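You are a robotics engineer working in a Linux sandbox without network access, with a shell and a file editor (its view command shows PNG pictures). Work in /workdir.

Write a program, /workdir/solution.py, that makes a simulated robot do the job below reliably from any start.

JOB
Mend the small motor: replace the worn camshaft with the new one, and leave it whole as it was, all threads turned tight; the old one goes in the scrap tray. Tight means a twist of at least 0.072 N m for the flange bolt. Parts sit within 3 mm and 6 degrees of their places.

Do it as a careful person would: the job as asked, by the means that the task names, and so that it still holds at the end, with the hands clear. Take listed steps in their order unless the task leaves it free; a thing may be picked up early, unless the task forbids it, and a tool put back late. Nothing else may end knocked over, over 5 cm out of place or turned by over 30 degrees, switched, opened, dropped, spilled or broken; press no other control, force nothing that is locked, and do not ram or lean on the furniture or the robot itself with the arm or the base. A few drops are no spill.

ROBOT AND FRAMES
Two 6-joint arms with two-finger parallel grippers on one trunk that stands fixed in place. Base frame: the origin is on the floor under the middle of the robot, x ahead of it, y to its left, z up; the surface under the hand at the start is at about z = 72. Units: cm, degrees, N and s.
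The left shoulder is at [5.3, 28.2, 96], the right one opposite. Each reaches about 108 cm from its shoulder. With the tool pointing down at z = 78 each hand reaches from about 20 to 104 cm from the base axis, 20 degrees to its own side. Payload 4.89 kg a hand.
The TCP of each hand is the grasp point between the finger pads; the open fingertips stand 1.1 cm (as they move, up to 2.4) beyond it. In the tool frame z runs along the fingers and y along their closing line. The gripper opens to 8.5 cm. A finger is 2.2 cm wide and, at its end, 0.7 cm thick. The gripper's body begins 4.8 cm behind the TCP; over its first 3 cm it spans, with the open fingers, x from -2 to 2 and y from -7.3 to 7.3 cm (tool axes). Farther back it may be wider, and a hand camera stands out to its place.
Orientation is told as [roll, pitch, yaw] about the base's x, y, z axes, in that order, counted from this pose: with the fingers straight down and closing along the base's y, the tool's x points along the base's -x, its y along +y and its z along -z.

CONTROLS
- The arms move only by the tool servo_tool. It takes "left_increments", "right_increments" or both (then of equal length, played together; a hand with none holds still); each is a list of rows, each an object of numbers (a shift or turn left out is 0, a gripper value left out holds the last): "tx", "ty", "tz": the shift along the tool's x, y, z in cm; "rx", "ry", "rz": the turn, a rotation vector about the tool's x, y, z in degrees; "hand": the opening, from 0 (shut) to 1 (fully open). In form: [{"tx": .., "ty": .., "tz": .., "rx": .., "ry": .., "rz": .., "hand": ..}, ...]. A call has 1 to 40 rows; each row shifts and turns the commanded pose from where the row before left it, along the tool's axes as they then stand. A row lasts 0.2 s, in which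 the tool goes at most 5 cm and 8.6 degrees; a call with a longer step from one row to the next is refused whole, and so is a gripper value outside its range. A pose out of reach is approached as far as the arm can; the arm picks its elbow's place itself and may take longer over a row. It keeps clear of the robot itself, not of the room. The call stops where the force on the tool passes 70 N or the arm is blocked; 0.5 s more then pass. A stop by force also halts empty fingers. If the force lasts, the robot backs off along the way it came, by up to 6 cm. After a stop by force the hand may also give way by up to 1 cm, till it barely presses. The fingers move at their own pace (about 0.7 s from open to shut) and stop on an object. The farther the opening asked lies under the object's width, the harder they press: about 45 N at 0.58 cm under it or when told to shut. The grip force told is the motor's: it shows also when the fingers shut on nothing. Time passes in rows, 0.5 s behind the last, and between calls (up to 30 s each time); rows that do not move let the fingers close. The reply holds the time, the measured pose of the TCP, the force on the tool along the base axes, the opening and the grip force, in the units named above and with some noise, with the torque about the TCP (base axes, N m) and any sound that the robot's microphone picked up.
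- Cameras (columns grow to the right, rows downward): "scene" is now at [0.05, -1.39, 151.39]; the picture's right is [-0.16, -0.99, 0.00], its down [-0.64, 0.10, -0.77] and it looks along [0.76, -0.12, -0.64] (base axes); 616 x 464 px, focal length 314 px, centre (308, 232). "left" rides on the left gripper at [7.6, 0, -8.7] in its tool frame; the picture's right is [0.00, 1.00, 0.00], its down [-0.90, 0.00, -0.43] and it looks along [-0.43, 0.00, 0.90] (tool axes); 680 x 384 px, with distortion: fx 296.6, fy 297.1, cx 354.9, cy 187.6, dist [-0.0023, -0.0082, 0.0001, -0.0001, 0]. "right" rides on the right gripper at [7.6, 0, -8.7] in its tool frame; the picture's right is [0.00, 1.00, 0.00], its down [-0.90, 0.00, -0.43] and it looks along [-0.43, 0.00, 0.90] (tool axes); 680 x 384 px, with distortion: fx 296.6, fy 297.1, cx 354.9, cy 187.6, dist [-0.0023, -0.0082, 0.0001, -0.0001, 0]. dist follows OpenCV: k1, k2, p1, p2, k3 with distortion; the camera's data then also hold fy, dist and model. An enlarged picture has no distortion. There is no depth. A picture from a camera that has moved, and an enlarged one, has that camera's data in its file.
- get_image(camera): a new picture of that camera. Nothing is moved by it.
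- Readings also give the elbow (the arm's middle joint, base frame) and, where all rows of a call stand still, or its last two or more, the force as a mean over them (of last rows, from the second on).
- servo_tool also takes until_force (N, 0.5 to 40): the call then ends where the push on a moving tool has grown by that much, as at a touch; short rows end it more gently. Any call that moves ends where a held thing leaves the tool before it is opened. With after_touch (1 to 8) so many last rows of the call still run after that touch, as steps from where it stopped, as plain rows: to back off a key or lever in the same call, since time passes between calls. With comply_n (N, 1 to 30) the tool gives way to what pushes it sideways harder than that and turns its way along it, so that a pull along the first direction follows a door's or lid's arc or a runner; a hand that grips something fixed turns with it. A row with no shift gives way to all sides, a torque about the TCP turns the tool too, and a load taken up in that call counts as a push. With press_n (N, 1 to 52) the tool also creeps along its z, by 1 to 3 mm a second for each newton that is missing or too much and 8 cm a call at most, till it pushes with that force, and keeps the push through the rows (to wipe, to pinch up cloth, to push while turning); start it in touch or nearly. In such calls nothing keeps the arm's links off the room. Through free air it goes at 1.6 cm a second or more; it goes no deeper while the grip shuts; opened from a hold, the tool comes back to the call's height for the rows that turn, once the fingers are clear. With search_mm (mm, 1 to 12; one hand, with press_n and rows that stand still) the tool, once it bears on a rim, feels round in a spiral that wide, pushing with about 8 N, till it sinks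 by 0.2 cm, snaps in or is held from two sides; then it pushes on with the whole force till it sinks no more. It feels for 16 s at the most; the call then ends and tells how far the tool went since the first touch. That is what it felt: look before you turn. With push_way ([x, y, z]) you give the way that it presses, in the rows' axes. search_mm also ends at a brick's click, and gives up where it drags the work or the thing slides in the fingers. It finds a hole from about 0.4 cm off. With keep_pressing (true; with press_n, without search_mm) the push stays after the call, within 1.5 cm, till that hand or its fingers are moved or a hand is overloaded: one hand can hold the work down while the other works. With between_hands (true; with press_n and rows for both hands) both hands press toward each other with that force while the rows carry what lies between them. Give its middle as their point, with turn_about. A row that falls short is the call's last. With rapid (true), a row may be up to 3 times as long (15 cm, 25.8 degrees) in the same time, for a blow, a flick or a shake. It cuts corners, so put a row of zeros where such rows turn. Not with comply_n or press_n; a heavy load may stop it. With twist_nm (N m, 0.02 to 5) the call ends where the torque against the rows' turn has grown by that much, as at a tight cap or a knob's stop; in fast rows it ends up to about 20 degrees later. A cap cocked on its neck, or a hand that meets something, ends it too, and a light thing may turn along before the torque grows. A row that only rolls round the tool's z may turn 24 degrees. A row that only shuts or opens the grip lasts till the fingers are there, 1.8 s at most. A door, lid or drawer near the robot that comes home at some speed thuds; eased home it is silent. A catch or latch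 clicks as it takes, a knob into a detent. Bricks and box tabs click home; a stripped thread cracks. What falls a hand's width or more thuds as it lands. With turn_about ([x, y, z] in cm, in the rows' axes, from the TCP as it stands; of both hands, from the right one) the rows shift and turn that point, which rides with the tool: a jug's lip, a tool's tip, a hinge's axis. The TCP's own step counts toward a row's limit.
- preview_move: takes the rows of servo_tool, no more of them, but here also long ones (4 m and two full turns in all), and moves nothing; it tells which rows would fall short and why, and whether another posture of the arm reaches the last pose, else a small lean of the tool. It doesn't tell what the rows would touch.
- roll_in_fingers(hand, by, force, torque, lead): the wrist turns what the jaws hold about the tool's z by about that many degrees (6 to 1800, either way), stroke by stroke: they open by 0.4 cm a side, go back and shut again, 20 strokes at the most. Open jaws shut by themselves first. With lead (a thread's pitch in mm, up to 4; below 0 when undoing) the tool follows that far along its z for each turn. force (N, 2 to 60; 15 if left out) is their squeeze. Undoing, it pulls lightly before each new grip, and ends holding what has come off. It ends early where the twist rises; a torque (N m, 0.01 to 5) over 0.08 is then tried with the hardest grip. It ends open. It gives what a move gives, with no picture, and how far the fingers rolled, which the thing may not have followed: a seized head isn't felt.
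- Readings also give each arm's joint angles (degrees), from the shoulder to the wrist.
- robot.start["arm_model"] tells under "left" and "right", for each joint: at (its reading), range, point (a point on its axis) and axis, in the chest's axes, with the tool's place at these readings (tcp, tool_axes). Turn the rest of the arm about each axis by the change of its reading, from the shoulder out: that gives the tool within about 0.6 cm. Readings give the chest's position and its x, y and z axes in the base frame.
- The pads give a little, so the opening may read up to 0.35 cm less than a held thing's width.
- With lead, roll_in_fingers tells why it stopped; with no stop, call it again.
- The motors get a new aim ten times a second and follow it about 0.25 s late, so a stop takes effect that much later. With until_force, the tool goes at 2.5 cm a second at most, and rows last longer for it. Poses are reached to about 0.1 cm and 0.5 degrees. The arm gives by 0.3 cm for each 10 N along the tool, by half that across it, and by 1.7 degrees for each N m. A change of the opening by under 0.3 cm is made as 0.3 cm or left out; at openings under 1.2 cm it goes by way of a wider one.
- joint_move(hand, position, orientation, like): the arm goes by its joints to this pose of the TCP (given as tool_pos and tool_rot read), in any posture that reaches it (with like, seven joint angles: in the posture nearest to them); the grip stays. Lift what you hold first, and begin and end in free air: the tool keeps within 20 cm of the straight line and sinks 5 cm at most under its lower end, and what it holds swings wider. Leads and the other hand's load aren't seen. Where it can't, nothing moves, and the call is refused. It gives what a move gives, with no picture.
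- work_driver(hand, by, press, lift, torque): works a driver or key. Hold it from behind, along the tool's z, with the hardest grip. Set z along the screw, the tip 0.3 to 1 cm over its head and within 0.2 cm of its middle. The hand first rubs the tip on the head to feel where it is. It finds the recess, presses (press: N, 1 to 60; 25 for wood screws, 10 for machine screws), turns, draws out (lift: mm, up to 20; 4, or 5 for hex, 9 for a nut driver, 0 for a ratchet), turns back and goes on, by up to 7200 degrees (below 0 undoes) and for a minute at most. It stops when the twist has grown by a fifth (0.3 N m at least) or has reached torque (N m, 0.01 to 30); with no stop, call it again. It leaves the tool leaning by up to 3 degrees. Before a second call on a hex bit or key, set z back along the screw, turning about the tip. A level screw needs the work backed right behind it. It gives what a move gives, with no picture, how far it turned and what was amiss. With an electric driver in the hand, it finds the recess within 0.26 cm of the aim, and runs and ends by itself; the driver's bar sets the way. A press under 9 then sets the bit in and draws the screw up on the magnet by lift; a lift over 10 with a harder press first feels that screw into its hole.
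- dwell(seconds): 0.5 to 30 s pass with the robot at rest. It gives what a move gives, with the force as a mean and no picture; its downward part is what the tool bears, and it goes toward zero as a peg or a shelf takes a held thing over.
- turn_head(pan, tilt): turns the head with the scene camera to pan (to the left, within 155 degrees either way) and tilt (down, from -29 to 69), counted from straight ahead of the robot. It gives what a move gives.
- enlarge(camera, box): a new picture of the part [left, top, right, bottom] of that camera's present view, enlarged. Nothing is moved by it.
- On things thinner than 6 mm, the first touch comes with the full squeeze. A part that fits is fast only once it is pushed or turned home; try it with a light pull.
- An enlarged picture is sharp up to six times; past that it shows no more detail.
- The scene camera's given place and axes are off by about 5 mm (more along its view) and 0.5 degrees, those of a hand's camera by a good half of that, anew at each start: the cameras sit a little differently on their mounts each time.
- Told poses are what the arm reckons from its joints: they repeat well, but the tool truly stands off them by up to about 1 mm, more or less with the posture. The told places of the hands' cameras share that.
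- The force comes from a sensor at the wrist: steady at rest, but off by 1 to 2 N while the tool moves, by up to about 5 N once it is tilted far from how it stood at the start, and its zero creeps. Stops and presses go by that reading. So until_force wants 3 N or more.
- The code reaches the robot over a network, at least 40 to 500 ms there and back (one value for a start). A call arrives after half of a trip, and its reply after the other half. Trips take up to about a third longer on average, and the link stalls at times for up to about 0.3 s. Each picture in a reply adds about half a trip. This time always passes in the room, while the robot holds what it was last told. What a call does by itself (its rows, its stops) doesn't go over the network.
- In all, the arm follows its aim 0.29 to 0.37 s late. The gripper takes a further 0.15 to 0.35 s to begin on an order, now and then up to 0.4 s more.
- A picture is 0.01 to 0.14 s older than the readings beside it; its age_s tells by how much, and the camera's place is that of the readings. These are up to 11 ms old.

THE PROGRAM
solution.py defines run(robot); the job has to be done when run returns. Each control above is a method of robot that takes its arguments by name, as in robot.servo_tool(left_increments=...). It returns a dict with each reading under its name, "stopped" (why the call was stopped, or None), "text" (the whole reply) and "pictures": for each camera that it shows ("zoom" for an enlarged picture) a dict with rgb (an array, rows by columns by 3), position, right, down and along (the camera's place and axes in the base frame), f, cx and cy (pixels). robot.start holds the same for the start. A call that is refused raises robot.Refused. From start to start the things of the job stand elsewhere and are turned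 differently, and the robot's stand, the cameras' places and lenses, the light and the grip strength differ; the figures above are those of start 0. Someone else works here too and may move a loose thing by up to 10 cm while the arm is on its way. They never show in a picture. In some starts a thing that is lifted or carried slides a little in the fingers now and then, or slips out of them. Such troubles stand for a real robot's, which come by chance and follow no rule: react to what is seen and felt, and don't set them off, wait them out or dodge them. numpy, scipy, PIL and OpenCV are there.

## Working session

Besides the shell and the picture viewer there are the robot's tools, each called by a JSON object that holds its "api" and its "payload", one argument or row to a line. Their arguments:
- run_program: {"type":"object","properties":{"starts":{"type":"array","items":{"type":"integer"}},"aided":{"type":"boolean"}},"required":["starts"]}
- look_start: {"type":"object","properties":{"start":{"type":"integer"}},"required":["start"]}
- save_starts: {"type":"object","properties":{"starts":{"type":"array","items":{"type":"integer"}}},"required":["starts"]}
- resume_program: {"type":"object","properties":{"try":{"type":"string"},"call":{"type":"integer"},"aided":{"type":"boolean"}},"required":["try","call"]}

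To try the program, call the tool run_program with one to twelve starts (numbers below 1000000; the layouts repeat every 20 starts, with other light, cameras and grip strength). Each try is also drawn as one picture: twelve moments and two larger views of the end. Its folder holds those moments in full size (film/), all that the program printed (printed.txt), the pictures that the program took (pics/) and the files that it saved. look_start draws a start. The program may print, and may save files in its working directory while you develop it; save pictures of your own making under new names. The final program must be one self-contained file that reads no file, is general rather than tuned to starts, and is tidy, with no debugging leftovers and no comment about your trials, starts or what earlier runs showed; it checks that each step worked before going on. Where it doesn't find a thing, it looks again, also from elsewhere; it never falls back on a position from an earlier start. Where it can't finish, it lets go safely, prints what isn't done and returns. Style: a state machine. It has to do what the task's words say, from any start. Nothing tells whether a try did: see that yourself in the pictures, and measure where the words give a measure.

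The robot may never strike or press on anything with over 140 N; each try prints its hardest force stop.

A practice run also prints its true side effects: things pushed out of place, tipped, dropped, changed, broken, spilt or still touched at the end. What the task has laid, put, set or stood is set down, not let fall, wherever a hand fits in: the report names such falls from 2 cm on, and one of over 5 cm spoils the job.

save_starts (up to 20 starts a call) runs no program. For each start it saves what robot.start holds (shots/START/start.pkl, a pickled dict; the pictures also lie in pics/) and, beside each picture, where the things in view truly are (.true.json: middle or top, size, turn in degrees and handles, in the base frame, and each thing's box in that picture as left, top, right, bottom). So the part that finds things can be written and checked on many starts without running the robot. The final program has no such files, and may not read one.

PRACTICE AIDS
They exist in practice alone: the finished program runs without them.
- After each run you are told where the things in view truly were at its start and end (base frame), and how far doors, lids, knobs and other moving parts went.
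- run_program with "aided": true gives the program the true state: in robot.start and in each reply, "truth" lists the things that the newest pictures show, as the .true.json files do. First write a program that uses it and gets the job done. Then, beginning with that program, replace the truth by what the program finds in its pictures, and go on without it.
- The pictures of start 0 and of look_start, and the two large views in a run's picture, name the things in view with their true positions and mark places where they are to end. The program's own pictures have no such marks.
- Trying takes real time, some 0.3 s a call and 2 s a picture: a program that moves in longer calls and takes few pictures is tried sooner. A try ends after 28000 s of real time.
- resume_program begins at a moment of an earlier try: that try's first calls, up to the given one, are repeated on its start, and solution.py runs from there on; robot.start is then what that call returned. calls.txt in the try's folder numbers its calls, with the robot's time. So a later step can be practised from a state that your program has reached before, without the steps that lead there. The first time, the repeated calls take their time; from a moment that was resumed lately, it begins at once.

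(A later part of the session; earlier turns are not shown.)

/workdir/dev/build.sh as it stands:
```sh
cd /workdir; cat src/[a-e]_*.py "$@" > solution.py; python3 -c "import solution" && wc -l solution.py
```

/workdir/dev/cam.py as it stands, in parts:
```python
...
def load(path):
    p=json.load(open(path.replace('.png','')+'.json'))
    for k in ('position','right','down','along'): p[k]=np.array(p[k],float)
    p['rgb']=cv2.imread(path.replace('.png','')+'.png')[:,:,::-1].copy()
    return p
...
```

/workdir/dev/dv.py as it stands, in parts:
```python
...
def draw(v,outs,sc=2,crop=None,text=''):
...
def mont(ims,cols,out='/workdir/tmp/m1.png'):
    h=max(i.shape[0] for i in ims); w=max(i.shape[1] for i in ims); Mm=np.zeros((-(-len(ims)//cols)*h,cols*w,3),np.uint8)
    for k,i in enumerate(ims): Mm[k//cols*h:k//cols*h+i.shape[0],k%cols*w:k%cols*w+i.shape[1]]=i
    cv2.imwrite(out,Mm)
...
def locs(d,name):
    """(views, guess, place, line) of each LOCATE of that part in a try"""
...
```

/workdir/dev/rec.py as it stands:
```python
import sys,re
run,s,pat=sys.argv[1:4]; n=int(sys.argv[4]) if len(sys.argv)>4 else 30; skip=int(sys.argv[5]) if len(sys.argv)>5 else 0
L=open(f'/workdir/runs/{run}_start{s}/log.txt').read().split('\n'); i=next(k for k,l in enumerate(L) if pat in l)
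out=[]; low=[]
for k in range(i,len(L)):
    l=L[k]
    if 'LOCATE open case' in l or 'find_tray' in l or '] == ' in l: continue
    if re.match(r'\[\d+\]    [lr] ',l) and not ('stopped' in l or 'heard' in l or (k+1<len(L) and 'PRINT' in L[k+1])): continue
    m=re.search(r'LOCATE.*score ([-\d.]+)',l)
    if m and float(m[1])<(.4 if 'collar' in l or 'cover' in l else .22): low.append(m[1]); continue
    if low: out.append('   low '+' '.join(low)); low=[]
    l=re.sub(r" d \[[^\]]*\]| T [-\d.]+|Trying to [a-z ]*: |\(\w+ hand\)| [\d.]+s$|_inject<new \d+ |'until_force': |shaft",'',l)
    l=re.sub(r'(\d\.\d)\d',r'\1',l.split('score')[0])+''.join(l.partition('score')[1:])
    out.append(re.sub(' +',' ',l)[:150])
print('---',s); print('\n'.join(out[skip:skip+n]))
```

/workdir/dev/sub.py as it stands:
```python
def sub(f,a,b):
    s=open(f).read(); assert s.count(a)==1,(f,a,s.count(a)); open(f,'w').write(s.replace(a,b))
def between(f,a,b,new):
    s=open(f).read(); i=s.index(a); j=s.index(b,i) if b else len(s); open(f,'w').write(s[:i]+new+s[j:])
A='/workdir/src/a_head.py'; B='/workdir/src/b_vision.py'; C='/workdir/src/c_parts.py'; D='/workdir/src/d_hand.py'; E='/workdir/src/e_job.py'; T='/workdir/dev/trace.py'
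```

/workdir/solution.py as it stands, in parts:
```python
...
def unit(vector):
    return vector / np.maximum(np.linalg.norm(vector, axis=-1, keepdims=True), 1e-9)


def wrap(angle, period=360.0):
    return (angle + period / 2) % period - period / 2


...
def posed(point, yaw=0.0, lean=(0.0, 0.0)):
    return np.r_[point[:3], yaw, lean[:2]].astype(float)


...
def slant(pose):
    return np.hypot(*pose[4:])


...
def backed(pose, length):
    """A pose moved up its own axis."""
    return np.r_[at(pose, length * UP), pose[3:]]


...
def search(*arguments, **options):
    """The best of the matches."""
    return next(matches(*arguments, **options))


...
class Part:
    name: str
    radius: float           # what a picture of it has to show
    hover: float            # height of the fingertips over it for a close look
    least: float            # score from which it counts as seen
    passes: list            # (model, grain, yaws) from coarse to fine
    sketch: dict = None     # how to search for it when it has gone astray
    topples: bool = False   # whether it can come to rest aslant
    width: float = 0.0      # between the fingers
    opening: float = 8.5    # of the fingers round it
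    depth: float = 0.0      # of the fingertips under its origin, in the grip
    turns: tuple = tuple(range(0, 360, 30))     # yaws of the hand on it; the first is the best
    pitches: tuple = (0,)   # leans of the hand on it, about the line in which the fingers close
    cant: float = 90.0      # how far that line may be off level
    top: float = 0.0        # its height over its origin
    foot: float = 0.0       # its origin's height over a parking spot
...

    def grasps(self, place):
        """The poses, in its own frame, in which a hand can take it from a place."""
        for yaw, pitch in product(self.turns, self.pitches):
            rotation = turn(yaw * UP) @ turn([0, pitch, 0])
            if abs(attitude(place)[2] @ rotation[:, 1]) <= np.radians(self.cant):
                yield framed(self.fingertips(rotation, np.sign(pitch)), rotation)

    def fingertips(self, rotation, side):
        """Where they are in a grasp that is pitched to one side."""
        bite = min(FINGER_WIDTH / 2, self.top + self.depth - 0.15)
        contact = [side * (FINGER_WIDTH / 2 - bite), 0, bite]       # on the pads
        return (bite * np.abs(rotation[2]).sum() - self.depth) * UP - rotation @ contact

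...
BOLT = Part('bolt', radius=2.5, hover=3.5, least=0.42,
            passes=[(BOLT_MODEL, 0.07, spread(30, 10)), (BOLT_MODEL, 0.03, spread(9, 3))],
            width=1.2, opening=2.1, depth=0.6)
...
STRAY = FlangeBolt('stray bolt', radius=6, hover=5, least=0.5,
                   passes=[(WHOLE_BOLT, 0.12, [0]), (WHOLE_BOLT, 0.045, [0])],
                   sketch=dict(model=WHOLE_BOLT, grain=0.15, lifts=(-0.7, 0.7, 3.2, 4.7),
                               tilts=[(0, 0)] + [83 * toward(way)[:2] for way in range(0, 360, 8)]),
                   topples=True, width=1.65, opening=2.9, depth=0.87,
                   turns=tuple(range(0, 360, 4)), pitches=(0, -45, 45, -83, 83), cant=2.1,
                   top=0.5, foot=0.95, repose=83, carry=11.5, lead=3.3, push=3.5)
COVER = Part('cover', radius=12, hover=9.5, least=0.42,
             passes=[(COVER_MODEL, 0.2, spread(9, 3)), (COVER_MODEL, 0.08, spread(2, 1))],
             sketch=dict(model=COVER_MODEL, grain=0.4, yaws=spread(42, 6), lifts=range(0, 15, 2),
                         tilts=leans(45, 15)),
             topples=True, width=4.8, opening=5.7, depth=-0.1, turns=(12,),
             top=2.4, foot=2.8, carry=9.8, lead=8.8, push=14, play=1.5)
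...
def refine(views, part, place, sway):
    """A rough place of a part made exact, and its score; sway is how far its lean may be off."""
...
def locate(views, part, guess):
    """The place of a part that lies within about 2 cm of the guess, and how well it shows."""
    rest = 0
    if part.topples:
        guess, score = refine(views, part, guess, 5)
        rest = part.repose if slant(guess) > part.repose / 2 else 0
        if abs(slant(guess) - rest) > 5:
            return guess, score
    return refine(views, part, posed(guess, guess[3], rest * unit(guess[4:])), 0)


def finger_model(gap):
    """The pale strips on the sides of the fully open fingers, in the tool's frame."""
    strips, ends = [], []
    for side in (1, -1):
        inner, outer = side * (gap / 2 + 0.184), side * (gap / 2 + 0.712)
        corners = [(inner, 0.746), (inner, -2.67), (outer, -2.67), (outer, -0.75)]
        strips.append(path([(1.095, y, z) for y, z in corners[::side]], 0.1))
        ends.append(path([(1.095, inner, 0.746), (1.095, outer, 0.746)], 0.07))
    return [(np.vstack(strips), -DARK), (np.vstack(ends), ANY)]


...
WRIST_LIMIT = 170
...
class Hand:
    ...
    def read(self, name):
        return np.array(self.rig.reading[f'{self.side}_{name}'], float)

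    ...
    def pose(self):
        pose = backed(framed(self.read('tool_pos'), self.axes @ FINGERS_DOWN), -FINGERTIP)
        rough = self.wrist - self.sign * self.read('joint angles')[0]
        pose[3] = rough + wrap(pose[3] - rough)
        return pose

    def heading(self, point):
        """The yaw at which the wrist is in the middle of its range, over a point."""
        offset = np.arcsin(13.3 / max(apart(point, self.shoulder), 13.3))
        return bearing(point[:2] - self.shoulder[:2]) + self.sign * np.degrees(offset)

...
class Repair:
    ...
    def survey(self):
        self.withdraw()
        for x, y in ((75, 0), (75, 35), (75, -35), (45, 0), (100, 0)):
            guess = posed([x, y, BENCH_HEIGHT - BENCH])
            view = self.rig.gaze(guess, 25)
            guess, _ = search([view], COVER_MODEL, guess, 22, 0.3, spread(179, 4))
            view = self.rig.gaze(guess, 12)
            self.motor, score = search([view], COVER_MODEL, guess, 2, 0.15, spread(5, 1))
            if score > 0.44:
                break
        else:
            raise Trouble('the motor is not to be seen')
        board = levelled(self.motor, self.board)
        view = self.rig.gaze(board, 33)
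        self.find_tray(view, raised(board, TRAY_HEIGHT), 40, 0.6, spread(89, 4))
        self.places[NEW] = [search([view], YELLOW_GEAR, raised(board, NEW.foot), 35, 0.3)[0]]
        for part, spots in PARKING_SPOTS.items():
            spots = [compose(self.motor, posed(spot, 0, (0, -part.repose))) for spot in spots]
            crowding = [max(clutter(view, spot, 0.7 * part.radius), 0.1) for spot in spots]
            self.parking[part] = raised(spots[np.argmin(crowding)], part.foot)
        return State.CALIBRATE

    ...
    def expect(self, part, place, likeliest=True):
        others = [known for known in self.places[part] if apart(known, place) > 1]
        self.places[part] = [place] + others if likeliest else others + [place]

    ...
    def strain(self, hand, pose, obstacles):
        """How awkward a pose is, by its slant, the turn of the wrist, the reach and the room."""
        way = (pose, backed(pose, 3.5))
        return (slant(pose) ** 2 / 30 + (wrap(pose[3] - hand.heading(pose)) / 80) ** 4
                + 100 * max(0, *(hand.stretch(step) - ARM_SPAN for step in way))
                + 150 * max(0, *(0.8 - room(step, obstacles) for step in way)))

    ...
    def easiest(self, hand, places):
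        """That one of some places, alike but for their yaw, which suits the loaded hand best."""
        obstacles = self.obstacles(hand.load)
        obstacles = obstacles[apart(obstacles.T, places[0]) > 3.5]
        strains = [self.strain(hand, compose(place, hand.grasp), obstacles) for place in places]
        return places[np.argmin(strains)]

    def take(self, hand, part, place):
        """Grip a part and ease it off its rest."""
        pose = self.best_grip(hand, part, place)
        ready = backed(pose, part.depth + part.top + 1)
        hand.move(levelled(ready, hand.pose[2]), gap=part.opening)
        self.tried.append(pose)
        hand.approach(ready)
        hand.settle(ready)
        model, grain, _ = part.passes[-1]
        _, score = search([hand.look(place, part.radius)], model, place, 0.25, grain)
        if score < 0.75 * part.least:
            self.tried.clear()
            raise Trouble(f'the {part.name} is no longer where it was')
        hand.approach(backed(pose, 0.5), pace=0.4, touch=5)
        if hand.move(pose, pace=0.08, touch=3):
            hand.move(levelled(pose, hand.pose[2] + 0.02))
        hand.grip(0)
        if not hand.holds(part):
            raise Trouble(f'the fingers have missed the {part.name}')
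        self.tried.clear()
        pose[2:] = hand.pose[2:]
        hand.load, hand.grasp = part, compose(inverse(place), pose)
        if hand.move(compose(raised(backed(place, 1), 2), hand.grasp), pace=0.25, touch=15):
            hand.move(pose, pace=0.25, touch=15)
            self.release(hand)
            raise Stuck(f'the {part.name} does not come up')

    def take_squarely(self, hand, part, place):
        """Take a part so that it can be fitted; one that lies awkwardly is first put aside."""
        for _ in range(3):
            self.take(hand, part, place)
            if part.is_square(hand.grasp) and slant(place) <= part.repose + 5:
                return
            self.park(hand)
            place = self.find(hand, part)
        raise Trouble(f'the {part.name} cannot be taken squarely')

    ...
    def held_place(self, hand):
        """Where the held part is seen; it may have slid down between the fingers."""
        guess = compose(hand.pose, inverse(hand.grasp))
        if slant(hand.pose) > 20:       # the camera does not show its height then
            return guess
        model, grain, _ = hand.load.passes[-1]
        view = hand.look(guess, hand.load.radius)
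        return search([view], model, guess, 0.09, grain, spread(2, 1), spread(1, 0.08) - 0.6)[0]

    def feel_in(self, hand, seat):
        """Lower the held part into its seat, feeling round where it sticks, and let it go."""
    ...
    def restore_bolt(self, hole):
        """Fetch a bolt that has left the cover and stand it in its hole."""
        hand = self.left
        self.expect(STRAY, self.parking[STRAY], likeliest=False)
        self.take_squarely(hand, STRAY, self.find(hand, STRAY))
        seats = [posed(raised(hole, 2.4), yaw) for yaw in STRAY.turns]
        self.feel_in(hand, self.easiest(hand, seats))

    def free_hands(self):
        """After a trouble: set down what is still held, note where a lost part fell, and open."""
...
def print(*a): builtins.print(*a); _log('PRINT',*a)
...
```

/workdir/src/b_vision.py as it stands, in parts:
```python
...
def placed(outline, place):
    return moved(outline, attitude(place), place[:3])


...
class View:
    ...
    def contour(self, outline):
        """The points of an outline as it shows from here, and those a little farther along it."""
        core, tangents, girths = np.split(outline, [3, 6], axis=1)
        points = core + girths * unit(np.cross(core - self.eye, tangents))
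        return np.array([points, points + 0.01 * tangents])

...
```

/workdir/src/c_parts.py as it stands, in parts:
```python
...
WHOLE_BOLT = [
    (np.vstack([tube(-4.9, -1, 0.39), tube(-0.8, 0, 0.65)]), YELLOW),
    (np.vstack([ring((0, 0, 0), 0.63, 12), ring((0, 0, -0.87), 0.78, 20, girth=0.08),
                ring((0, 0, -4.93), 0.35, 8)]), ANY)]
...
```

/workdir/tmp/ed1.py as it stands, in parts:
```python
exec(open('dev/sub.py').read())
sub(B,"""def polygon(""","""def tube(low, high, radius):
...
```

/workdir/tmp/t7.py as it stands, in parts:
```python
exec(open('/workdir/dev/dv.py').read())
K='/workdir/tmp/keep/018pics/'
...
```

```bash
cd /workdir; for s in 60 61 62; do python3 dev/rec.py 021 $s INJECT 32; done
```

```text
--- 60
[209] INJECT [-8.7 28.9 1]
[236] LOCATE bolt [72.7 12.7 88.3 -23.8 0 0] score 0.31 err[-13.39 -1.39 -0.23 6.12] tilt 0
[248] LOCATE bolt or its hole [72.8 12.6 87.4 0 0 0] score 0.83 
   low 0.09 0.20 0.19 0.21
[338] LOCATE stray bolt [71.7 34.9 78.7 -0.1 9.7 0.1] score 0.34 err[-0.01 0.42 0.43 18.88] tilt 0
[351] LOCATE stray bolt [71.6 34.9 78.6 -0.1 0 0] score 0.35 err[-0.02 0.09 0.27 18.88] tilt 0
[366] LOCATE stray bolt [71.6 35.0 78.2 -0.1 -9.7 -7.3] score 0.29 err[0.26 -0.25 -0.06 18.88] tilt 0
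[388] LOCATE stray bolt [71.7 34.9 78.6 -0.1 0 0] score 0.35 err[-0 0.07 0.27 18.88] tilt 0
[402] LOCATE stray bolt [71.1 13.2 76.1 -0.1 3.1 -94.1] score 0.22 err[-12.55 -0.81 -9.75 29.88] tilt 0
[420] LOCATE stray bolt [71.7 34.9 79.4 -0.1 13.2 1.0] score 0.34 err[-0.02 0.59 1.13 18.88] tilt 0
[434] LOCATE stray bolt [79.8 13.4 73.9 -0.1 -90.6 -0.1] score 0.29 err[-6.3 -3.11 -12.17 29.88] tilt 0
[459] LOCATE stray bolt [71.7 34.8 78.0 -0.1 4.2 -3.0] score 0.37 err[0.19 0.13 -0.28 18.88] tilt 0
[474] LOCATE stray bolt [71.7 34.9 78.2 -0.1 0 0] score 0.37 err[0.04 0.04 -0.08 18.88] tilt 0
   low 0.21
[509] LOCATE stray bolt [72.6 12.6 73.3 -0.1 0 0] score 0.23 err[-13.5 -1.46 -15.18 29.88] tilt 0
[527] LOCATE stray bolt [70.9 13.0 74.6 -0.1 -0.1 -91.2] score 0.25 err[-12.7 -1.05 -11.41 29.88] tilt 0
[542] LOCATE stray bolt [89.4 -5.1 77.5 -0.1 61.0 40.9] score 0.22 err[0.14 -4.99 -9.26 29.88] tilt 0
   low 0.14 0.15
[592] LOCATE stray bolt [70.9 -0.3 76.7 -0.1 1.3 -82.9] score 0.26 err[-3.11 3.78 -9.69 29.88] tilt 0
   low 0.15
[630] LOCATE stray bolt [73.4 -0.8 79.2 -0.1 9.2 7.9] score 0.45 err[-3.42 3.67 -9.29 29.88] tilt 0
[646] LOCATE stray bolt [71.4 -1.2 80.9 -0.1 25.4 -0.9] score 0.27 err[-5 3.92 -7.38 29.88] tilt 0
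[658] LOCATE stray bolt [78.4 -1.5 72.4 -0.1 62.9 54.1] score 0.22 err[0.4 4.4 -13.96 29.88] tilt 0
[670] LOCATE stray bolt [76.8 -0.9 77.2 -0.1 12.8 82] score 0.25 err[-2.07 3.51 -9.11 29.88] tilt 0
[691] LOCATE stray bolt [93.0 57.5 77.3 -0.1 11.9 -2.3] score 0.49 err[21.46 23.13 -0.92 18.88] tilt 0
[700] l move<approach 22 [92.9 57.5 89.5] [-31.1 -0.3 -0.1] F [-1.7 -2.1 -0.4] gap 4.2 {8} stopped in row 10 : force
[700] PRINT something is in the way of the left hand.
[716] LOCATE bolt [72.9 12.6 88.0 -6.9 0 0] score 0.33 err[-13.15 -1.41 -0.54 23.03] tilt 0
[728] LOCATE bolt or its hole [72.8 12.6 87.4 0 0 0] score 0.81 
   low 0.09 0.14 0.17 0.19
[817] LOCATE stray bolt [71.7 34.9 78.5 -0.1 8.1 -0.6] score 0.33 err[0.04 0.35 0.23 18.88] tilt 0
[830] LOCATE stray bolt [71.7 34.9 78.5 -0.1 0 0] score 0.35 err[0.01 0.07 0.2 18.88] tilt 0
--- 61
[183] INJECT [9.7 28.2 1]
[208] LOCATE bolt [78.1 6.5 87.3 -14.5 0 0] score 0.32 err[2.02 -12.5 -1.24 15.49] tilt 0
[219] LOCATE bolt or its hole [77.9 6.7 87.5 0 0 0] score 0.81 
   low 0.08
[255] LOCATE stray bolt [81.0 44.1 74.5 -0.0 -81.5 15.6] score 0.73 err[-0.08 -0.02 0.07 -28.06] tilt 83
[274] LOCATE stray bolt [81.1 44.1 74.4 -0.0 -81.3 16.5] score 0.66 err[-0.07 -0.06 -0.03 -28.06] tilt 83
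[274] GRIP [80.8 42.5 74.3 79.2 -37 8.6] pitch -45 room 11.3 stretch 70.0
[284] SEARCH take [81.1 44.1 74.4 -0.0 -81.3 16.5] score 0.72 
[309] l move<feel_in 21 [77.9 6.7 88.3] [48.1 33.4 -30.3] F [2.7 -2.6 0.9] gap 1.6 {3.5} stopped in row 19 : force
[323] LOCATE bolt [77.9 6.7 89.3 -22.3 0 0] score 0.74 err[-0.06 -0.06 -0.02 -0.33] tilt 0
[323] PRINT restored
[334] LOCATE bolt [77.9 6.7 89.3 -21.0 0 0] score 0.74 err[-0.06 -0.04 -0.03 0.92] tilt 0
[340] l move<drop 16 [77.9 6.7 88.7] [39.1 -0 0.2] F [0.1 -0.5 1.2] gap 1.2 {8} stopped in row 4 : force
[340] PULL STUCK
[346] l grip<drop 1 [80.2 29.1 98.6] [0.6 0.1 0] F [1.3 -0.7 -0.1] gap 2.9 heard: thud
[346] INJECT [9.9 18.0 1]
[371] LOCATE bolt [78.2 6.4 87.0 -36.6 0 0] score 0.33 err[2.11 -12.52 -1.47 -6.62] tilt 0
[382] LOCATE bolt or its hole [77.9 6.7 87.5 0 0 0] score 0.79 
   low 0.09
[424] LOCATE stray bolt [83.5 32.6 74.4 -0.0 -59.8 57.5] score 0.72 err[-0.08 -0.06 -0.02 -29.06] tilt 83
[450] LOCATE stray bolt [83.5 32.7 74.5 -0.0 -59.7 57.6] score 0.59 err[-0.09 -0.05 0 -29.06] tilt 83
[450] GRIP [82.4 31.5 74.4 46.9 -26.3 27.4] pitch -45 room 8.3 stretch 78.9
[458] l move<approach 7 [83.2 32.5 76.9] [46.8 -26.3 27.8] F [-5.3 -0.7 -1.3] gap 2.9 {8} stopped in row 7 : force
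[458] PRINT something is in the way of the left hand.
[475] LOCATE bolt [78.2 6.5 87.0 -26.2 0 0] score 0.35 err[2.15 -12.49 -1.51 3.8] tilt 0
[486] LOCATE bolt or its hole [77.9 6.7 87.6 0 0 0] score 0.81 
[508] LOCATE stray bolt [83.5 32.6 74.5 -0.0 -59.7 57.6] score 0.62 err[-0.09 -0.07 0.03 -29.06] tilt 83
[508] GRIP [82.5 31.6 73.9 46.3 1.3 1.4] pitch -83 room 2.6 stretch 66.9
[517] SEARCH take [83.4 32.6 74.5 -0.0 -59.7 57.6] score 0.68 
[542] l move<lower 27 [72.6 31.6 73.8] [172.8 0.2 -0.3] F [0.8 0.1 0.6] gap 1.6 {3.5} stopped in row 16 : force
[568] LOCATE stray bolt [71.2 31.3 74.4 131 -3.2 -82.9] score 0.70 err[0.07 -0.03 -0.01 -20] tilt 83
[568] GRIP [72.9 31.3 74.4 -1.7 -2.4 -37.9] pitch 45 room 4.1 stretch 42.3
--- 62
[203] INJECT [7.6 21.2 1]
[229] LOCATE bolt [81.0 14.0 88.3 -27.1 0 0] score 0.32 err[-1.95 12.28 -0.21 2.87] tilt 0
[242] LOCATE bolt or its hole [81.1 14.0 87.5 0 0 0] score 0.83 
   low 0.10
[280] LOCATE stray bolt [82.9 27.2 78.1 -0.0 0 0] score 0.38 err[-0.06 0.06 -0.21 -4.08] tilt 0
[294] LOCATE stray bolt [82.4 9.9 75.1 -0.0 -13.2 -3.4] score 0.23 err[-0.45 7.57 -13.31 29.92] tilt 0
   low 0.20 0.21 0.14
[364] LOCATE stray bolt [67.6 13.2 77.4 -0.0 -6.8 1.0] score 0.24 err[-0.16 0.38 -11.04 29.92] tilt 0
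[382] LOCATE stray bolt [65.7 13.8 78.8 -0.0 -0.0 -90.4] score 0.27 err[0.41 1.24 -7.2 29.92] tilt 0
[396] LOCATE stray bolt [66.2 13.6 77.8 -0.0 0.4 -92.1] score 0.26 err[0.9 1.1 -8.21 29.92] tilt 0
   low 0.16
[431] LOCATE stray bolt [66.4 38.4 72.9 -0.0 3.5 -7.0] score 0.28 err[-16.23 11.38 -5.39 -4.08] tilt 0
   low 0.11 0.21
[480] LOCATE stray bolt [65.8 12.9 74.6 -0.0 0.4 -90.7] score 0.25 err[0.51 0.4 -11.44 29.92] tilt 0
[496] LOCATE stray bolt [65.6 13.2 76.4 -0.0 2.3 -95.8] score 0.26 err[0.31 0.73 -9.37 29.92] tilt 0
   low 0.21
[527] LOCATE stray bolt [77.0 9.0 78.4 -0.0 10.3 -2.7] score 0.22 err[-5.86 7.69 -10.07 29.92] tilt 0
[543] LOCATE stray bolt [84.0 -1.5 71.6 -0.0 0 0] score 0.24 err[1.06 -3.31 -16.92 29.92] tilt 0
[565] LOCATE stray bolt [84.7 2.8 73.2 -0.0 -7.3 -13.2] score 0.23 err[2.33 0.74 -15.21 29.92] tilt 0
   low 0.13 0.16 0.19
[632] LOCATE stray bolt [75.8 -2.3 78.4 -0.0 6.9 -13.1] score 0.32 err[4.92 2.03 -10.04 29.92] tilt 0
[652] LOCATE stray bolt [87.8 57.7 77.4 -0.0 -0.9 -9.7] score 0.49 err[5.26 30.46 -0.86 -4.08] tilt 0
[662] l move<approach 22 [87.8 57.6 87.1] [-29.9 0.4 -0.6] F [-0.5 -0.6 1.3] gap 4.2 {8} stopped in row 15 : force
[662] PRINT something is in the way of the left hand.
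[678] LOCATE bolt [81.0 14.0 88.3 -20.7 0 0] score 0.26 err[-1.99 12.29 -0.21 9.24] tilt 0
[690] LOCATE bolt or its hole [81.1 14.0 87.5 0 0 0] score 0.82 
   low 0.09 0.14
[741] LOCATE stray bolt [82.8 11.5 77.6 -0.0 -11.1 -12.2] score 0.22 err[0.32 9.31 -10.77 29.92] tilt 0
[754] LOCATE stray bolt [75.1 13.5 73.2 -0.0 -93 1.1] score 0.32 err[7.32 -1.46 -12.77 29.92] tilt 0
   low 0.14
[790] LOCATE stray bolt [82.7 27.2 78.1 -0.0 4.0 -5.0] score 0.32 err[-0.05 0.2 -0.14 -4.08] tilt 0
   low 0.14
```

```bash
cd /workdir; mkdir -p tmp/keep; f(){ python3 dev/rec.py 021 $1 INJECT 400 | grep -v "LOCATE bolt\|low \|stray.*score 0.[123]" | sed -n "$2"; }; f 61 '18,45p'; f 74 '1,8p'; f 75 '1,24p'; f 64 '1,24p'
```

```text
[508] LOCATE stray bolt [83.5 32.6 74.5 -0.0 -59.7 57.6] score 0.62 err[-0.09 -0.07 0.03 -29.06] tilt 83
[508] GRIP [82.5 31.6 73.9 46.3 1.3 1.4] pitch -83 room 2.6 stretch 66.9
[517] SEARCH take [83.4 32.6 74.5 -0.0 -59.7 57.6] score 0.68 
[542] l move<lower 27 [72.6 31.6 73.8] [172.8 0.2 -0.3] F [0.8 0.1 0.6] gap 1.6 {3.5} stopped in row 16 : force
[568] LOCATE stray bolt [71.2 31.3 74.4 131 -3.2 -82.9] score 0.70 err[0.07 -0.03 -0.01 -20] tilt 83
[568] GRIP [72.9 31.3 74.4 -1.7 -2.4 -37.9] pitch 45 room 4.1 stretch 42.3
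[575] SEARCH take [71.4 31.4 74.4 131 -3.2 -82.9] score 0.44 
[600] l move<feel_in 21 [78.0 6.8 88.2] [48 -33.5 30] F [-0.8 -0.2 -0.9] gap 1.6 {3.5} stopped in row 20 : force
[614] PRINT restored
[631] l move<drop 16 [77.9 6.7 88.7] [30.3 0 0] F [-0.6 0 0.6] gap 1.2 {8} stopped in row 4 : force
[631] PULL STUCK
[637] l grip<drop 1 [65.9 -0.7 98.6] [-24.6 -0 -0.1] F [1.4 0 0.4] gap 2.9 heard: thud
[637] INJECT [-4.3 -11.6 1.1]
[1071] LOCATE stray bolt [83.3 62.7 78.4 -0.0 0 0] score 0.50 err[-7.42 -24.5 -15.48 19.94] tilt 85
[1079] l move<approach 20 [83.3 62.7 90.9] [-25.2 -0.2 -0.1] F [-3.2 -0.9 1.4] gap 4.1 {8} stopped in row 7 : force
[1079] PRINT something is in the way of the left hand.
[1493] LOCATE stray bolt [83.4 62.7 78.3 -0.0 0 0] score 0.47 err[-7.4 -24.45 -15.6 19.94] tilt 85
[1501] l move<approach 20 [83.2 62.8 90.7] [-24.8 0.2 0.4] F [-2.9 -0.9 0.2] gap 4.2 {8} stopped in row 8 : force
[1501] PRINT something is in the way of the left hand.
[1905] LOCATE stray bolt [83.1 62.6 78.2 -0.0 0 0] score 0.45 err[-7.68 -24.52 -15.75 19.94] tilt 85
[1914] l move<approach 20 [83.1 62.6 87.1] [-25.6 0.1 -0.4] F [-1.7 -0.2 1.7] gap 4.1 {8} stopped in row 15 : force
[1914] PRINT something is in the way of the left hand.
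[1922] l move<send_home 15 [55.0 38.0 104.1] [-0.2 -0.1 0.3] F [1.6 -1 -0.7] gap 4.1 
[1922] PRINT Not done: take off the cover; take off the thrust collar; lay the worn cam in the scrap tray; fit the new cam; put the thrust collar back
[1922] END

--- 74
[184] INJECT [6.3 33.5 1]
[260] LOCATE stray bolt [86.2 32.8 74.3 -0.0 -33.2 76.0] score 0.73 err[-0.1 0.1 -0.19 -2.01] tilt 83
[286] LOCATE stray bolt [86.2 32.8 74.4 -0.0 -33.4 75.9] score 0.60 err[-0.07 0.08 -0.05 -2.01] tilt 83
[286] GRIP [84.9 32.3 73.8 23.8 0.2 0.1] pitch -83 room 8.3 stretch 68.6
[297] SEARCH take [86.3 32.9 74.4 -0.0 -33.4 75.9] score 0.68 
[324] l move<lower 27 [82.8 25.8 73.8] [-171.9 -0.1 -0] F [-0.6 -0.2 0.9] gap 1.6 {3.5} stopped in row 17 : force
[346] LOCATE stray bolt [81.5 25.5 74.3 156 8.8 -76.5] score 0.54 err[0.07 0.01 -0.44 -11] tilt 83
--- 75
[200] INJECT [-7.6 30.9 1]
[280] LOCATE stray bolt [72.4 33.2 74.4 0.0 -21.0 80.3] score 0.73 err[0.06 0.08 -0.06 -13.99] tilt 83
[308] LOCATE stray bolt [72.3 33.1 74.4 0.0 -20.6 80.3] score 0.57 err[0.04 0.08 -0.05 -13.99] tilt 83
[308] GRIP [70.8 32.8 74.3 15.2 -8.3 37.1] pitch -45 room 3.4 stretch 72.2
[317] SEARCH take [72.4 33.2 74.4 0.0 -20.6 80.3] score 0.75 
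[344] l move<feel_in 21 [81 9.1 88.3] [-15.7 -11.9 -43.4] F [-0.6 1.5 -0.6] gap 1.6 {3.5} stopped in row 20 : force
[357] PRINT restored
[376] l move<drop 16 [81.1 9.1 88.7] [32.2 0.1 0.2] F [-0.1 -0.1 -0.4] gap 1.2 {8} stopped in row 3 : force
[376] PULL STUCK
[382] l grip<drop 1 [82.0 10.3 98.6] [-13.7 -0.3 -0] F [-0.3 0.2 -0.5] gap 2.9 heard: thud, thud
[382] INJECT [6.6 9.3 1.1]
[455] LOCATE stray bolt [88.6 10.1 74.5 0.0 29.4 71.5] score 0.73 err[0.12 0.01 -0.15 -3.99] tilt 83
[471] LOCATE stray bolt [88.6 10.1 74.4 0.0 30.4 77.2] score 0.74 err[0.05 0.07 -0.06 -3.99] tilt 83
[491] LOCATE stray bolt [88.5 10.1 74.3 0.0 30.6 77.1] score 0.74 err[0.02 0.06 -0.19 -3.99] tilt 83
[491] GRIP [87.2 10.7 73.7 -21.5 1.6 -0.6] pitch -83 room 0.1 stretch 76.1
[508] SEARCH take [88.7 10.0 74.3 0.0 30.6 77.1] score 0.66 
[529] l move<carry 14 [76.6 20.2 86.4] [-176.7 0 -0.1] F [-0.4 -0.5 -0.2] gap 0.0 heard: thud | stopped in row 8 : the held thing left the tool
[529] PRINT the stray bolt slipped out of the fingers.
[596] LOCATE stray bolt [84.7 28.3 74.3 0.0 -76.5 -32.0] score 0.75 err[0.03 0.03 -0.1 -28.99] tilt 83
[616] LOCATE stray bolt [84.8 28.3 74.4 0.0 -76.5 -32.0] score 0.63 err[0.05 0.02 -0.1 -28.99] tilt 83
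[616] GRIP [85.4 26.8 74.3 -67.6 -34.8 -15.2] pitch 45 room 8.4 stretch 61.9
[623] SEARCH take [84.8 28.1 74.4 0.0 -76.5 -32.0] score 0.39 
[647] l move<feel_in 21 [81.1 9.2 90.5] [55.9 -37 25.5] F [-1.8 -1.5 -0.5] gap 1.6 {3.5} stopped in row 8 : force
--- 64
[188] INJECT [8.2 15.7 1]
[262] LOCATE stray bolt [86.5 25.8 74.3 -0.0 -66.9 49.0] score 0.69 err[-0.03 -0.06 -0.18 -27.05] tilt 83
[281] LOCATE stray bolt [86.5 25.8 74.4 -0.0 -66.6 49.5] score 0.62 err[0 -0.02 -0.05 -27.05] tilt 83
[281] GRIP [85.6 24.5 74.3 52.7 -31.1 21.8] pitch -45 room 6.7 stretch 79.3
[290] SEARCH take [86.5 25.7 74.4 -0.0 -66.6 49.5] score 0.65 
[300] l move<lift 18 [86.2 25.3 81.9] [53.2 -31.3 21.1] F [-1.8 -1.2 1.1] gap 0.0 stopped in row 6 : the held thing left the tool
[300] PRINT the stray bolt slipped out of the fingers.
[350] LOCATE stray bolt [89.0 26.6 74.4 -0.0 -57.4 59.9] score 0.64 err[0.08 0.09 -0.04 -8.05] tilt 83
[377] LOCATE stray bolt [88.9 26.5 74.4 -0.0 -57.6 59.6] score 0.59 err[-0.02 -0.01 -0.08 -8.05] tilt 83
[377] GRIP [87.9 25.6 73.8 44 -0.1 -0.1] pitch -83 room 1.9 stretch 72.5
[386] SEARCH take [89.0 26.6 74.4 -0.0 -57.6 59.6] score 0.65 
[414] l move<lower 27 [76.7 25.3 73.8] [-172.6 -0.6 0.1] F [0.2 0.2 0.8] gap 1.6 {3.5} stopped in row 17 : force
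[437] LOCATE stray bolt [75.3 25.3 74.4 135 9.0 -82.5] score 0.69 err[0.03 0.01 -0.08 -18] tilt 83
[448] LOCATE stray bolt [75.3 25.3 74.4 135 9.1 -82.5] score 0.68 err[0.06 0.03 -0.08 -18] tilt 83
[448] GRIP [77 25.5 74.3 6.6 3.7 -37.8] pitch 45 room 3.6 stretch 48.6
[455] SEARCH take [75.3 25.2 74.4 135 9.1 -82.5] score 0.38 
[479] l move<feel_in 21 [71.6 -4 88.3] [40.3 -29.3 34.3] F [-1.7 -1.6 2.3] gap 1.6 {3.5} stopped in row 19 : force
[493] PRINT restored
[511] l move<drop 16 [71.6 -3.9 88.6] [35.1 0.1 -0] F [-1.1 0.6 1.8] gap 1.2 {8} stopped in row 3 : force
[511] PULL STUCK
[518] l grip<drop 1 [70.9 -5.6 98.6] [-26.9 0 0] F [0.1 0.7 0.1] gap 2.9 heard: thud
[518] INJECT [-4.3 -11.6 1.1]
[867] LOCATE stray bolt [60.4 -5.6 72.6 -0.0 -75.9 -33.3] score 0.79 err[0 -0.01 -0.3 -29.05] tilt 83
```

```bash
cd /workdir; f(){ python3 dev/rec.py 021 $1 INJECT 400 | grep -v "LOCATE bolt\|low \|stray.*score 0.[123]" | sed -n "$2"; }; f 74 '9,16p'; f 75 '25,30p'; f 64 '25,33p'; grep -A3 "SEARCH take" runs/021_start64/log.txt | head -4| cut -c1-170; grep -A7 "^.290. SEARCH take" runs/021_start64/log.txt | tail -5| cut -c1-170; grep -B3 -A4 "PULL STUCK" runs/021_start64/log.txt | head -8| cut -c1-170; du -sh runs/021*; for s in 60 62 63 79 64 75 61 74; do mkdir -p tmp/keep/021_$s; done
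```

```text
[357] LOCATE stray bolt [81.3 25.6 74.4 156 9.9 -82.4] score 0.59 err[-0.01 0.15 -0.05 -11] tilt 83
[368] LOCATE stray bolt [81.3 25.5 74.4 156 7.3 -74.7] score 0.54 err[-0.05 -0.02 -0.42 -11] tilt 83
[386] LOCATE stray bolt [81.3 25.6 74.3 -0.0 11.9 -82.1] score 0.71 err[-0.02 0.15 -0.16 12.99] tilt 83
[404] LOCATE stray bolt [81.4 25.5 74.3 -0.0 8.8 -75.5] score 0.52 err[-0.02 -0.03 -0.47 12.99] tilt 83
[415] LOCATE stray bolt [81.4 25.5 74.2 -0.0 9.3 -77.3] score 0.52 err[0.06 0.02 -0.42 12.99] tilt 83
[415] GRIP [83.1 25.7 74 7.4 3.1 -32.8] pitch 45 room 3.5 stretch 55.6
[422] SEARCH take [81.6 25.5 74.2 -0.0 9.3 -77.3] score 0.34 
[422] PRINT the stray bolt is no longer where it was.
[656] l feel_in<restore_bolt 2 [81.1 9.2 87.8] [53.8 -36.1 26.1] F [-1.2 -2.4 0.7] gap 1.6 {'press_n': 6.5, 'search_mm': 3, 'push_way': [-0.7587157067
[660] l move<feel_in 2 [81.1 9.2 87.8] [54.7 -36.4 25.9] F [-1.4 -1.3 0.8] gap 1.6 {3.5} stopped in row 2 : force
[675] PRINT restored
[695] l move<drop 16 [81.1 9.1 88.7] [58.7 0.1 0.2] F [-1.4 -0.4 0.5] gap 1.2 {8} stopped in row 4 : force
[695] PULL STUCK
[701] l grip<drop 1 [87.6 22.3 98.5] [-4.5 -0.3 0.1] F [-0.6 -1.2 -0.5] gap 2.9 heard: thud
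[880] LOCATE stray bolt [60.3 -5.6 72.9 -0.0 -75.8 -33.6] score 0.77 err[-0.04 -0.01 -0.09 -29.05] tilt 83
[880] GRIP [61 -7.2 72.8 -67 -34.1 -16.8] pitch 45 room 0.9 stretch 49.4
[896] SEARCH take [60.5 -5.8 72.9 -0.0 -75.8 -33.6] score 0.43 
[920] l move<feel_in 21 [71.5 -4.1 87.7] [-108 42.8 -13.9] F [0.9 1.6 -0.7] gap 1.6 {3.5} stopped in row 21 : force
[932] PRINT restored
[949] l move<drop 16 [71.5 -4.0 88.7] [18.1 0 0.2] F [-0.3 0.3 0.5] gap 1.2 {8} stopped in row 3 : force
[949] PULL STUCK
[956] l grip<drop 1 [84.3 37.4 98.6] [6.7 0 -0.1] F [-0.4 -0.4 0.1] gap 2.9 heard: thud
[956] INJECT [9.1 31.4 1]
[290] SEARCH take [86.55 25.74 74.45 -0.05 -66.61 49.52] d [0 -0.09 0 0] score 0.65 
[291]    l move<approach 5 [85.74 24.82 74.79] [52.8 -31.2 22] F [-1.4 -1.1 1.6] T 0.09 gap 2.92 {'until_force': 5} 
[294]    l move<take 8 [85.54 24.51 74.34] [53.2 -31.3 21.3] F [-1.3 -1.1 1.6] T 0.07 gap 2.92 {'until_force': 3} 
[295]    l grip<take 1 [85.55 24.52 74.35] [53.2 -31.3 21.3] F [-1.5 -1.2 1.9] T 0.08 gap 1.68  
[295]    l grip<take 1 [85.55 24.52 74.35] [53.2 -31.3 21.3] F [-1.5 -1.2 1.9] T 0.08 gap 1.68  
[298]    l move<take 10 [86.15 25.29 76.44] [53.2 -31.3 21.3] F [-1.6 -1.8 1.1] T 0.06 gap 1.68 {'until_force': 15} 
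[300]    l move<lift 18 [86.27 25.39 81.98] [53.2 -31.3 21.1] F [-1.8 -1.2 1.1] T 0.11 gap 0.0  stopped in row 6 (left hand): the held thing left the tool
[300] PRINT Trying to take off the cover: the stray bolt slipped out of the fingers.
[303]    l grip<release 1 [86.26 25.39 81.98] [53.2 -31.3 21.3] F [-1.5 -1.2 1] T 0.09 gap 2.88  
[508]    l move<approach 6 [71.59 -4 88.68] [35.1 0.1 -0.1] F [-0.4 0 0.2] T 0.01 gap 2.12 {'until_force': 5} 
[510]    l grip<drop 1 [71.61 -4 88.66] [35.1 0.1 -0.1] F [0.1 -0.3 0.3] T 0.01 gap 1.2  
[511]    l move<drop 16 [71.61 -3.99 88.66] [35.1 0.1 -0] F [-1.1 0.6 1.8] T 0.01 gap 1.2 {'until_force': 8} stopped in row 3 (left hand): force
[511] PULL STUCK
[513]    l move<rise 6 [71.58 -4.01 98.64] [35.1 0.1 -0.1] F [-0.3 0.3 -0.5] T 0.0 gap 1.2  
[516]    l move<drop 11 [70.92 -5.64 98.59] [-27 0 0] F [0.1 0.8 -0.1] T 0.0 gap 1.2  
[518]    l grip<drop 1 [70.92 -5.63 98.61] [-26.9 0 0] F [0.1 0.7 0.1] T 0.0 gap 2.96  heard: thud
[518] INJECT [-4.36 -11.62 1.15]
91M	runs/021_start60
87M	runs/021_start61
89M	runs/021_start62
87M	runs/021_start63
92M	runs/021_start64
41M	runs/021_start74
87M	runs/021_start75
91M	runs/021_start79
```

```bash
cd /workdir; cat > tmp/ed2.py <<'X'
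exec(open('dev/sub.py').read())
sub(C,'''    def grasps(self, place):''','''    def seen_as(self, place):
        """The part whose looks it has at a place."""
        return self

    def grasps(self, place):''')
sub(C,'''    def fingertips(self, rotation, side):
        return -self.depth''','''    def seen_as(self, place):
        return self if slant(place) > 45 else BOLT

    def fingertips(self, rotation, side):
        return -self.depth''')
between(C,"    rest = 0\n","def finger_model",'''    part = part.seen_as(guess)
    if part.topples:
        guess, score = refine(views, part, guess, 5)
        if abs(slant(guess) - part.repose) > part.topples:
            return guess, score
    return refine(views, part, posed(guess, guess[3], part.repose * unit(guess[4:])), 0)


''')
sub(C,"    topples: bool = False   # whether it can come to rest aslant","    askew: float = 0.0      # lean off its repose from which it has toppled; 0 if it cannot")
s=open(C).read().replace("topples=True, width=1.65","askew=12, width=1.65").replace("topples=True","askew=5").replace("part.topples","part.askew"); open(C,'w').write(s)
sub(C,"pitches=(0, -45, 45, -83, 83)","pitches=(0, -45, -83, 83)")
sub(E,"slant(place) <= part.repose + 5","slant(place) <= part.repose + part.askew")
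sub(E,"model, grain, _ = part.passes[-1]","model, grain, _ = part.seen_as(place).passes[-1]")
sub(E,"model, grain, _ = hand.load.passes[-1]","model, grain, _ = hand.load.seen_as(guess).passes[-1]")
sub(E,"posed(spot, 0, (0, -part.repose))","posed(spot, 0, (-part.repose, 0))")
sub(E,'''        way = (pose, backed(pose, 3.5))
        return (slant(pose) ** 2 / 30 + (wrap(pose[3] - hand.heading(pose)) / 80) ** 4
''','''        way, twist = (pose, backed(pose, 3.5)), abs(wrap(pose[3] - hand.heading(pose)))
        return (slant(pose) ** 2 / 30 + (twist / 80) ** 4 + 20 * max(0, twist - WRIST_LIMIT)
''')
sub(E,'''        self.expect(STRAY, self.parking[STRAY], likeliest=False)
''','''        halfway = posed(hole + (self.parking[COVER] - self.motor) / 2)
        self.expect(STRAY, halfway, likeliest=False)
''')
sub(E,'''        self.feel_in(hand, self.easiest(hand, seats))
''','''        self.feel_in(hand, self.easiest(hand, seats))
        del self.places[STRAY]
''')
X
python3 tmp/ed2.py; sh dev/build.sh; awk 'length>100' solution.py; cat > tmp/t8.py <<'E'
exec(open('/workdir/dev/dv.py').read())
from multiprocessing import Pool
cv2.setNumThreads(1)
def job(s):
    out=[]; nf=0
    for vs,g,p0,l in locs(f'021_start{s}','stray bolt'):
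        m=re.search(r'err\[([^\]]*)\] tilt (\d+)',l)
        e=np.array(m[1].split(),float) if m else np.ones(4)*99; tilt=int(m[2]) if m else -1
        near=np.hypot(*e[:2])<3 and abs(e[2])<5
        if not near:
            nf+=1
            if nf>45: continue
        p,sc=locate(vs,STRAY,g)
        out.append((s,l[:7],near,tilt,round(slant(g)),round(slant(p)),round(sc,2),(p-p0)[:3]+e[:3],p))
    return out
R_=sum(Pool(2).map(job,(60,61,62,63,64,74,75,79)),[]); pickle.dump(R_,open('/workdir/tmp/t8.pkl','wb'))
for name,f in (('standing',lambda r:r[2] and r[3]==0),('lying',lambda r:r[2] and r[3]>0)):
    rr=[r for r in R_ if f(r)]; print(name,sorted(r[6] for r in rr).__repr__().replace('np.float64',''))
    ok=[r for r in rr if r[6]>=.45]; print(' max err',np.abs([r[7] for r in ok]).max(0),'slants',set(r[5] for r in ok))
for k in (0,83): print('false',k,[(r[0],r[6],r[8][:3].round()) for r in sorted((r for r in R_ if not r[2] and abs(r[4]-k)<45),key=lambda r:-r[6])[:6]])
E
time python3 tmp/t8.py
```

```text
1332 solution.py
standing [(0.11), (0.11), (0.12), (0.13), (0.15), (0.15), (0.16), (0.21), (0.22), (0.22), (0.23), (0.24), (0.26), (0.65), (0.72), (0.73), (0.73), (0.74), (0.74), (0.74), (0.74), (0.74), (0.75), (0.75), (0.76), (0.76), (0.76), (0.76), (0.76), (0.77), (0.77), (0.77), (0.77), (0.77), (0.77), (0.77), (0.77), (0.77), (0.77), (0.78), (0.78), (0.78), (0.78), (0.78), (0.78), (0.78), (0.78), (0.78), (0.78), (0.78), (0.78), (0.78), (0.78), (0.78), (0.78), (0.79), (0.79), (0.79), (0.79), (0.79), (0.79), (0.79), (0.79), (0.79), (0.79), (0.79), (0.79), (0.79), (0.79), (0.79), (0.79), (0.79), (0.79), (0.79), (0.79), (0.79), (0.79), (0.79), (0.79), (0.79), (0.8), (0.8), (0.8), (0.8), (0.8), (0.8), (0.8), (0.8), (0.8), (0.8), (0.8), (0.8), (0.81), (0.81), (0.81), (0.81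), (0.81), (0.81), (0.81), (0.82), (0.82), (0.83), (0.83), (0.83), (0.83), (0.83), (0.84)]
 max err [0.491 0.657 0.289] slants {0}
lying [(0.44), (0.47), (0.48), (0.48), (0.49), (0.49), (0.51), (0.51), (0.54), (0.55), (0.56), (0.57), (0.58), (0.59), (0.6), (0.6), (0.6), (0.61), (0.61), (0.62), (0.63), (0.63), (0.65), (0.66), (0.67), (0.68), (0.68), (0.69), (0.69), (0.7), (0.7), (0.72), (0.72), (0.73), (0.73), (0.73), (0.74), (0.74), (0.74), (0.74), (0.74), (0.75), (0.77), (0.79)]
 max err [0.096 0.183 0.451] slants {83}
false 0 [(63, np.float64(0.36), array([83., 11., 78.])), (62, np.float64(0.34), array([83., 11., 77.])), (62, np.float64(0.34), array([83., 12., 78.])), (62, np.float64(0.32), array([89., 58., 77.])), (63, np.float64(0.32), array([89., 57., 76.])), (79, np.float64(0.32), array([84., 53., 77.]))]
false 83 [(61, np.float64(0.33), array([70., 15., 74.])), (75, np.float64(0.31), array([65.,  9., 79.])), (79, np.float64(0.31), array([ 79., -12.,  72.])), (64, np.float64(0.3), array([75., -4., 72.])), (60, np.float64(0.29), array([80., 14., 72.])), (75, np.float64(0.29), array([65., -5., 77.]))]
real	2m54.280s
user	5m22.829s
sys	0m6.234s
```

```bash
cd /workdir; cat > tmp/t9.py <<'E'
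exec(open('/workdir/dev/dv.py').read())
R_=pickle.load(open('/workdir/tmp/t8.pkl','rb'))
rr=[r for r in R_ if r[2] and r[3]>0]
for r in rr:
    if r[6]<.6 or abs(r[7]).max()>.17: print(r[0],r[1],r[4],r[6],r[7].round(2))
ims=[]
for s,t in ((74,'[346]'),(75,'[308]')):
    for vs,g,p0,l in locs(f'021_start{s}','stray bolt'):
        if l.startswith(t):
            p,sc=locate(vs,STRAY,g); ims+=[draw(v,[v.contour(placed(o,p))[0] for o,_ in WHOLE_BOLT],sc=.9,text='%.2f'%sc) for v in vs]; break
mont(ims,2)
E
python3 tmp/t9.py
```

```text
64 [377] L 83 0.59 [-0.02 -0.   -0.07]
64 [867] L 83 0.79 [ 0.   -0.   -0.26]
74 [260] L 83 0.74 [-0.09  0.11 -0.19]
74 [346] L 83 0.61 [-0.05  0.16 -0.28]
74 [368] L 83 0.49 [-0.05  0.13 -0.35]
74 [404] L 83 0.57 [-0.04  0.14 -0.32]
74 [415] L 76 0.6 [-0.01  0.15 -0.24]
74 [465] L 83 0.48 [-0.08  0.18 -0.28]
74 [487] L 83 0.54 [-0.05  0.14 -0.34]
74 [504] L 83 0.74 [ 0.03  0.17 -0.19]
74 [522] L 83 0.47 [-0.08  0.14 -0.36]
74 [533] L 75 0.51 [-0.07  0.15 -0.33]
74 [583] L 83 0.51 [-0.03  0.12 -0.35]
74 [594] L 76 0.48 [-0.06  0.15 -0.38]
74 [644] L 83 0.44 [-0.07  0.17 -0.29]
74 [654] L 76 0.49 [-0.05  0.17 -0.45]
74 [672] L 83 0.73 [ 0.02  0.15 -0.23]
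74 [690] L 83 0.56 [ 0.01  0.16 -0.35]
74 [703] L 83 0.74 [ 0.03  0.15 -0.25]
74 [721] L 83 0.55 [-0.02  0.15 -0.36]
74 [732] L 76 0.67 [ 0.04  0.1  -0.29]
75 [308] L 83 0.58 [ 0.04  0.07 -0.05]
75 [455] L 83 0.7 [ 0.08  0.03 -0.23]
75 [491] L 83 0.74 [ 0.01  0.06 -0.19]
```

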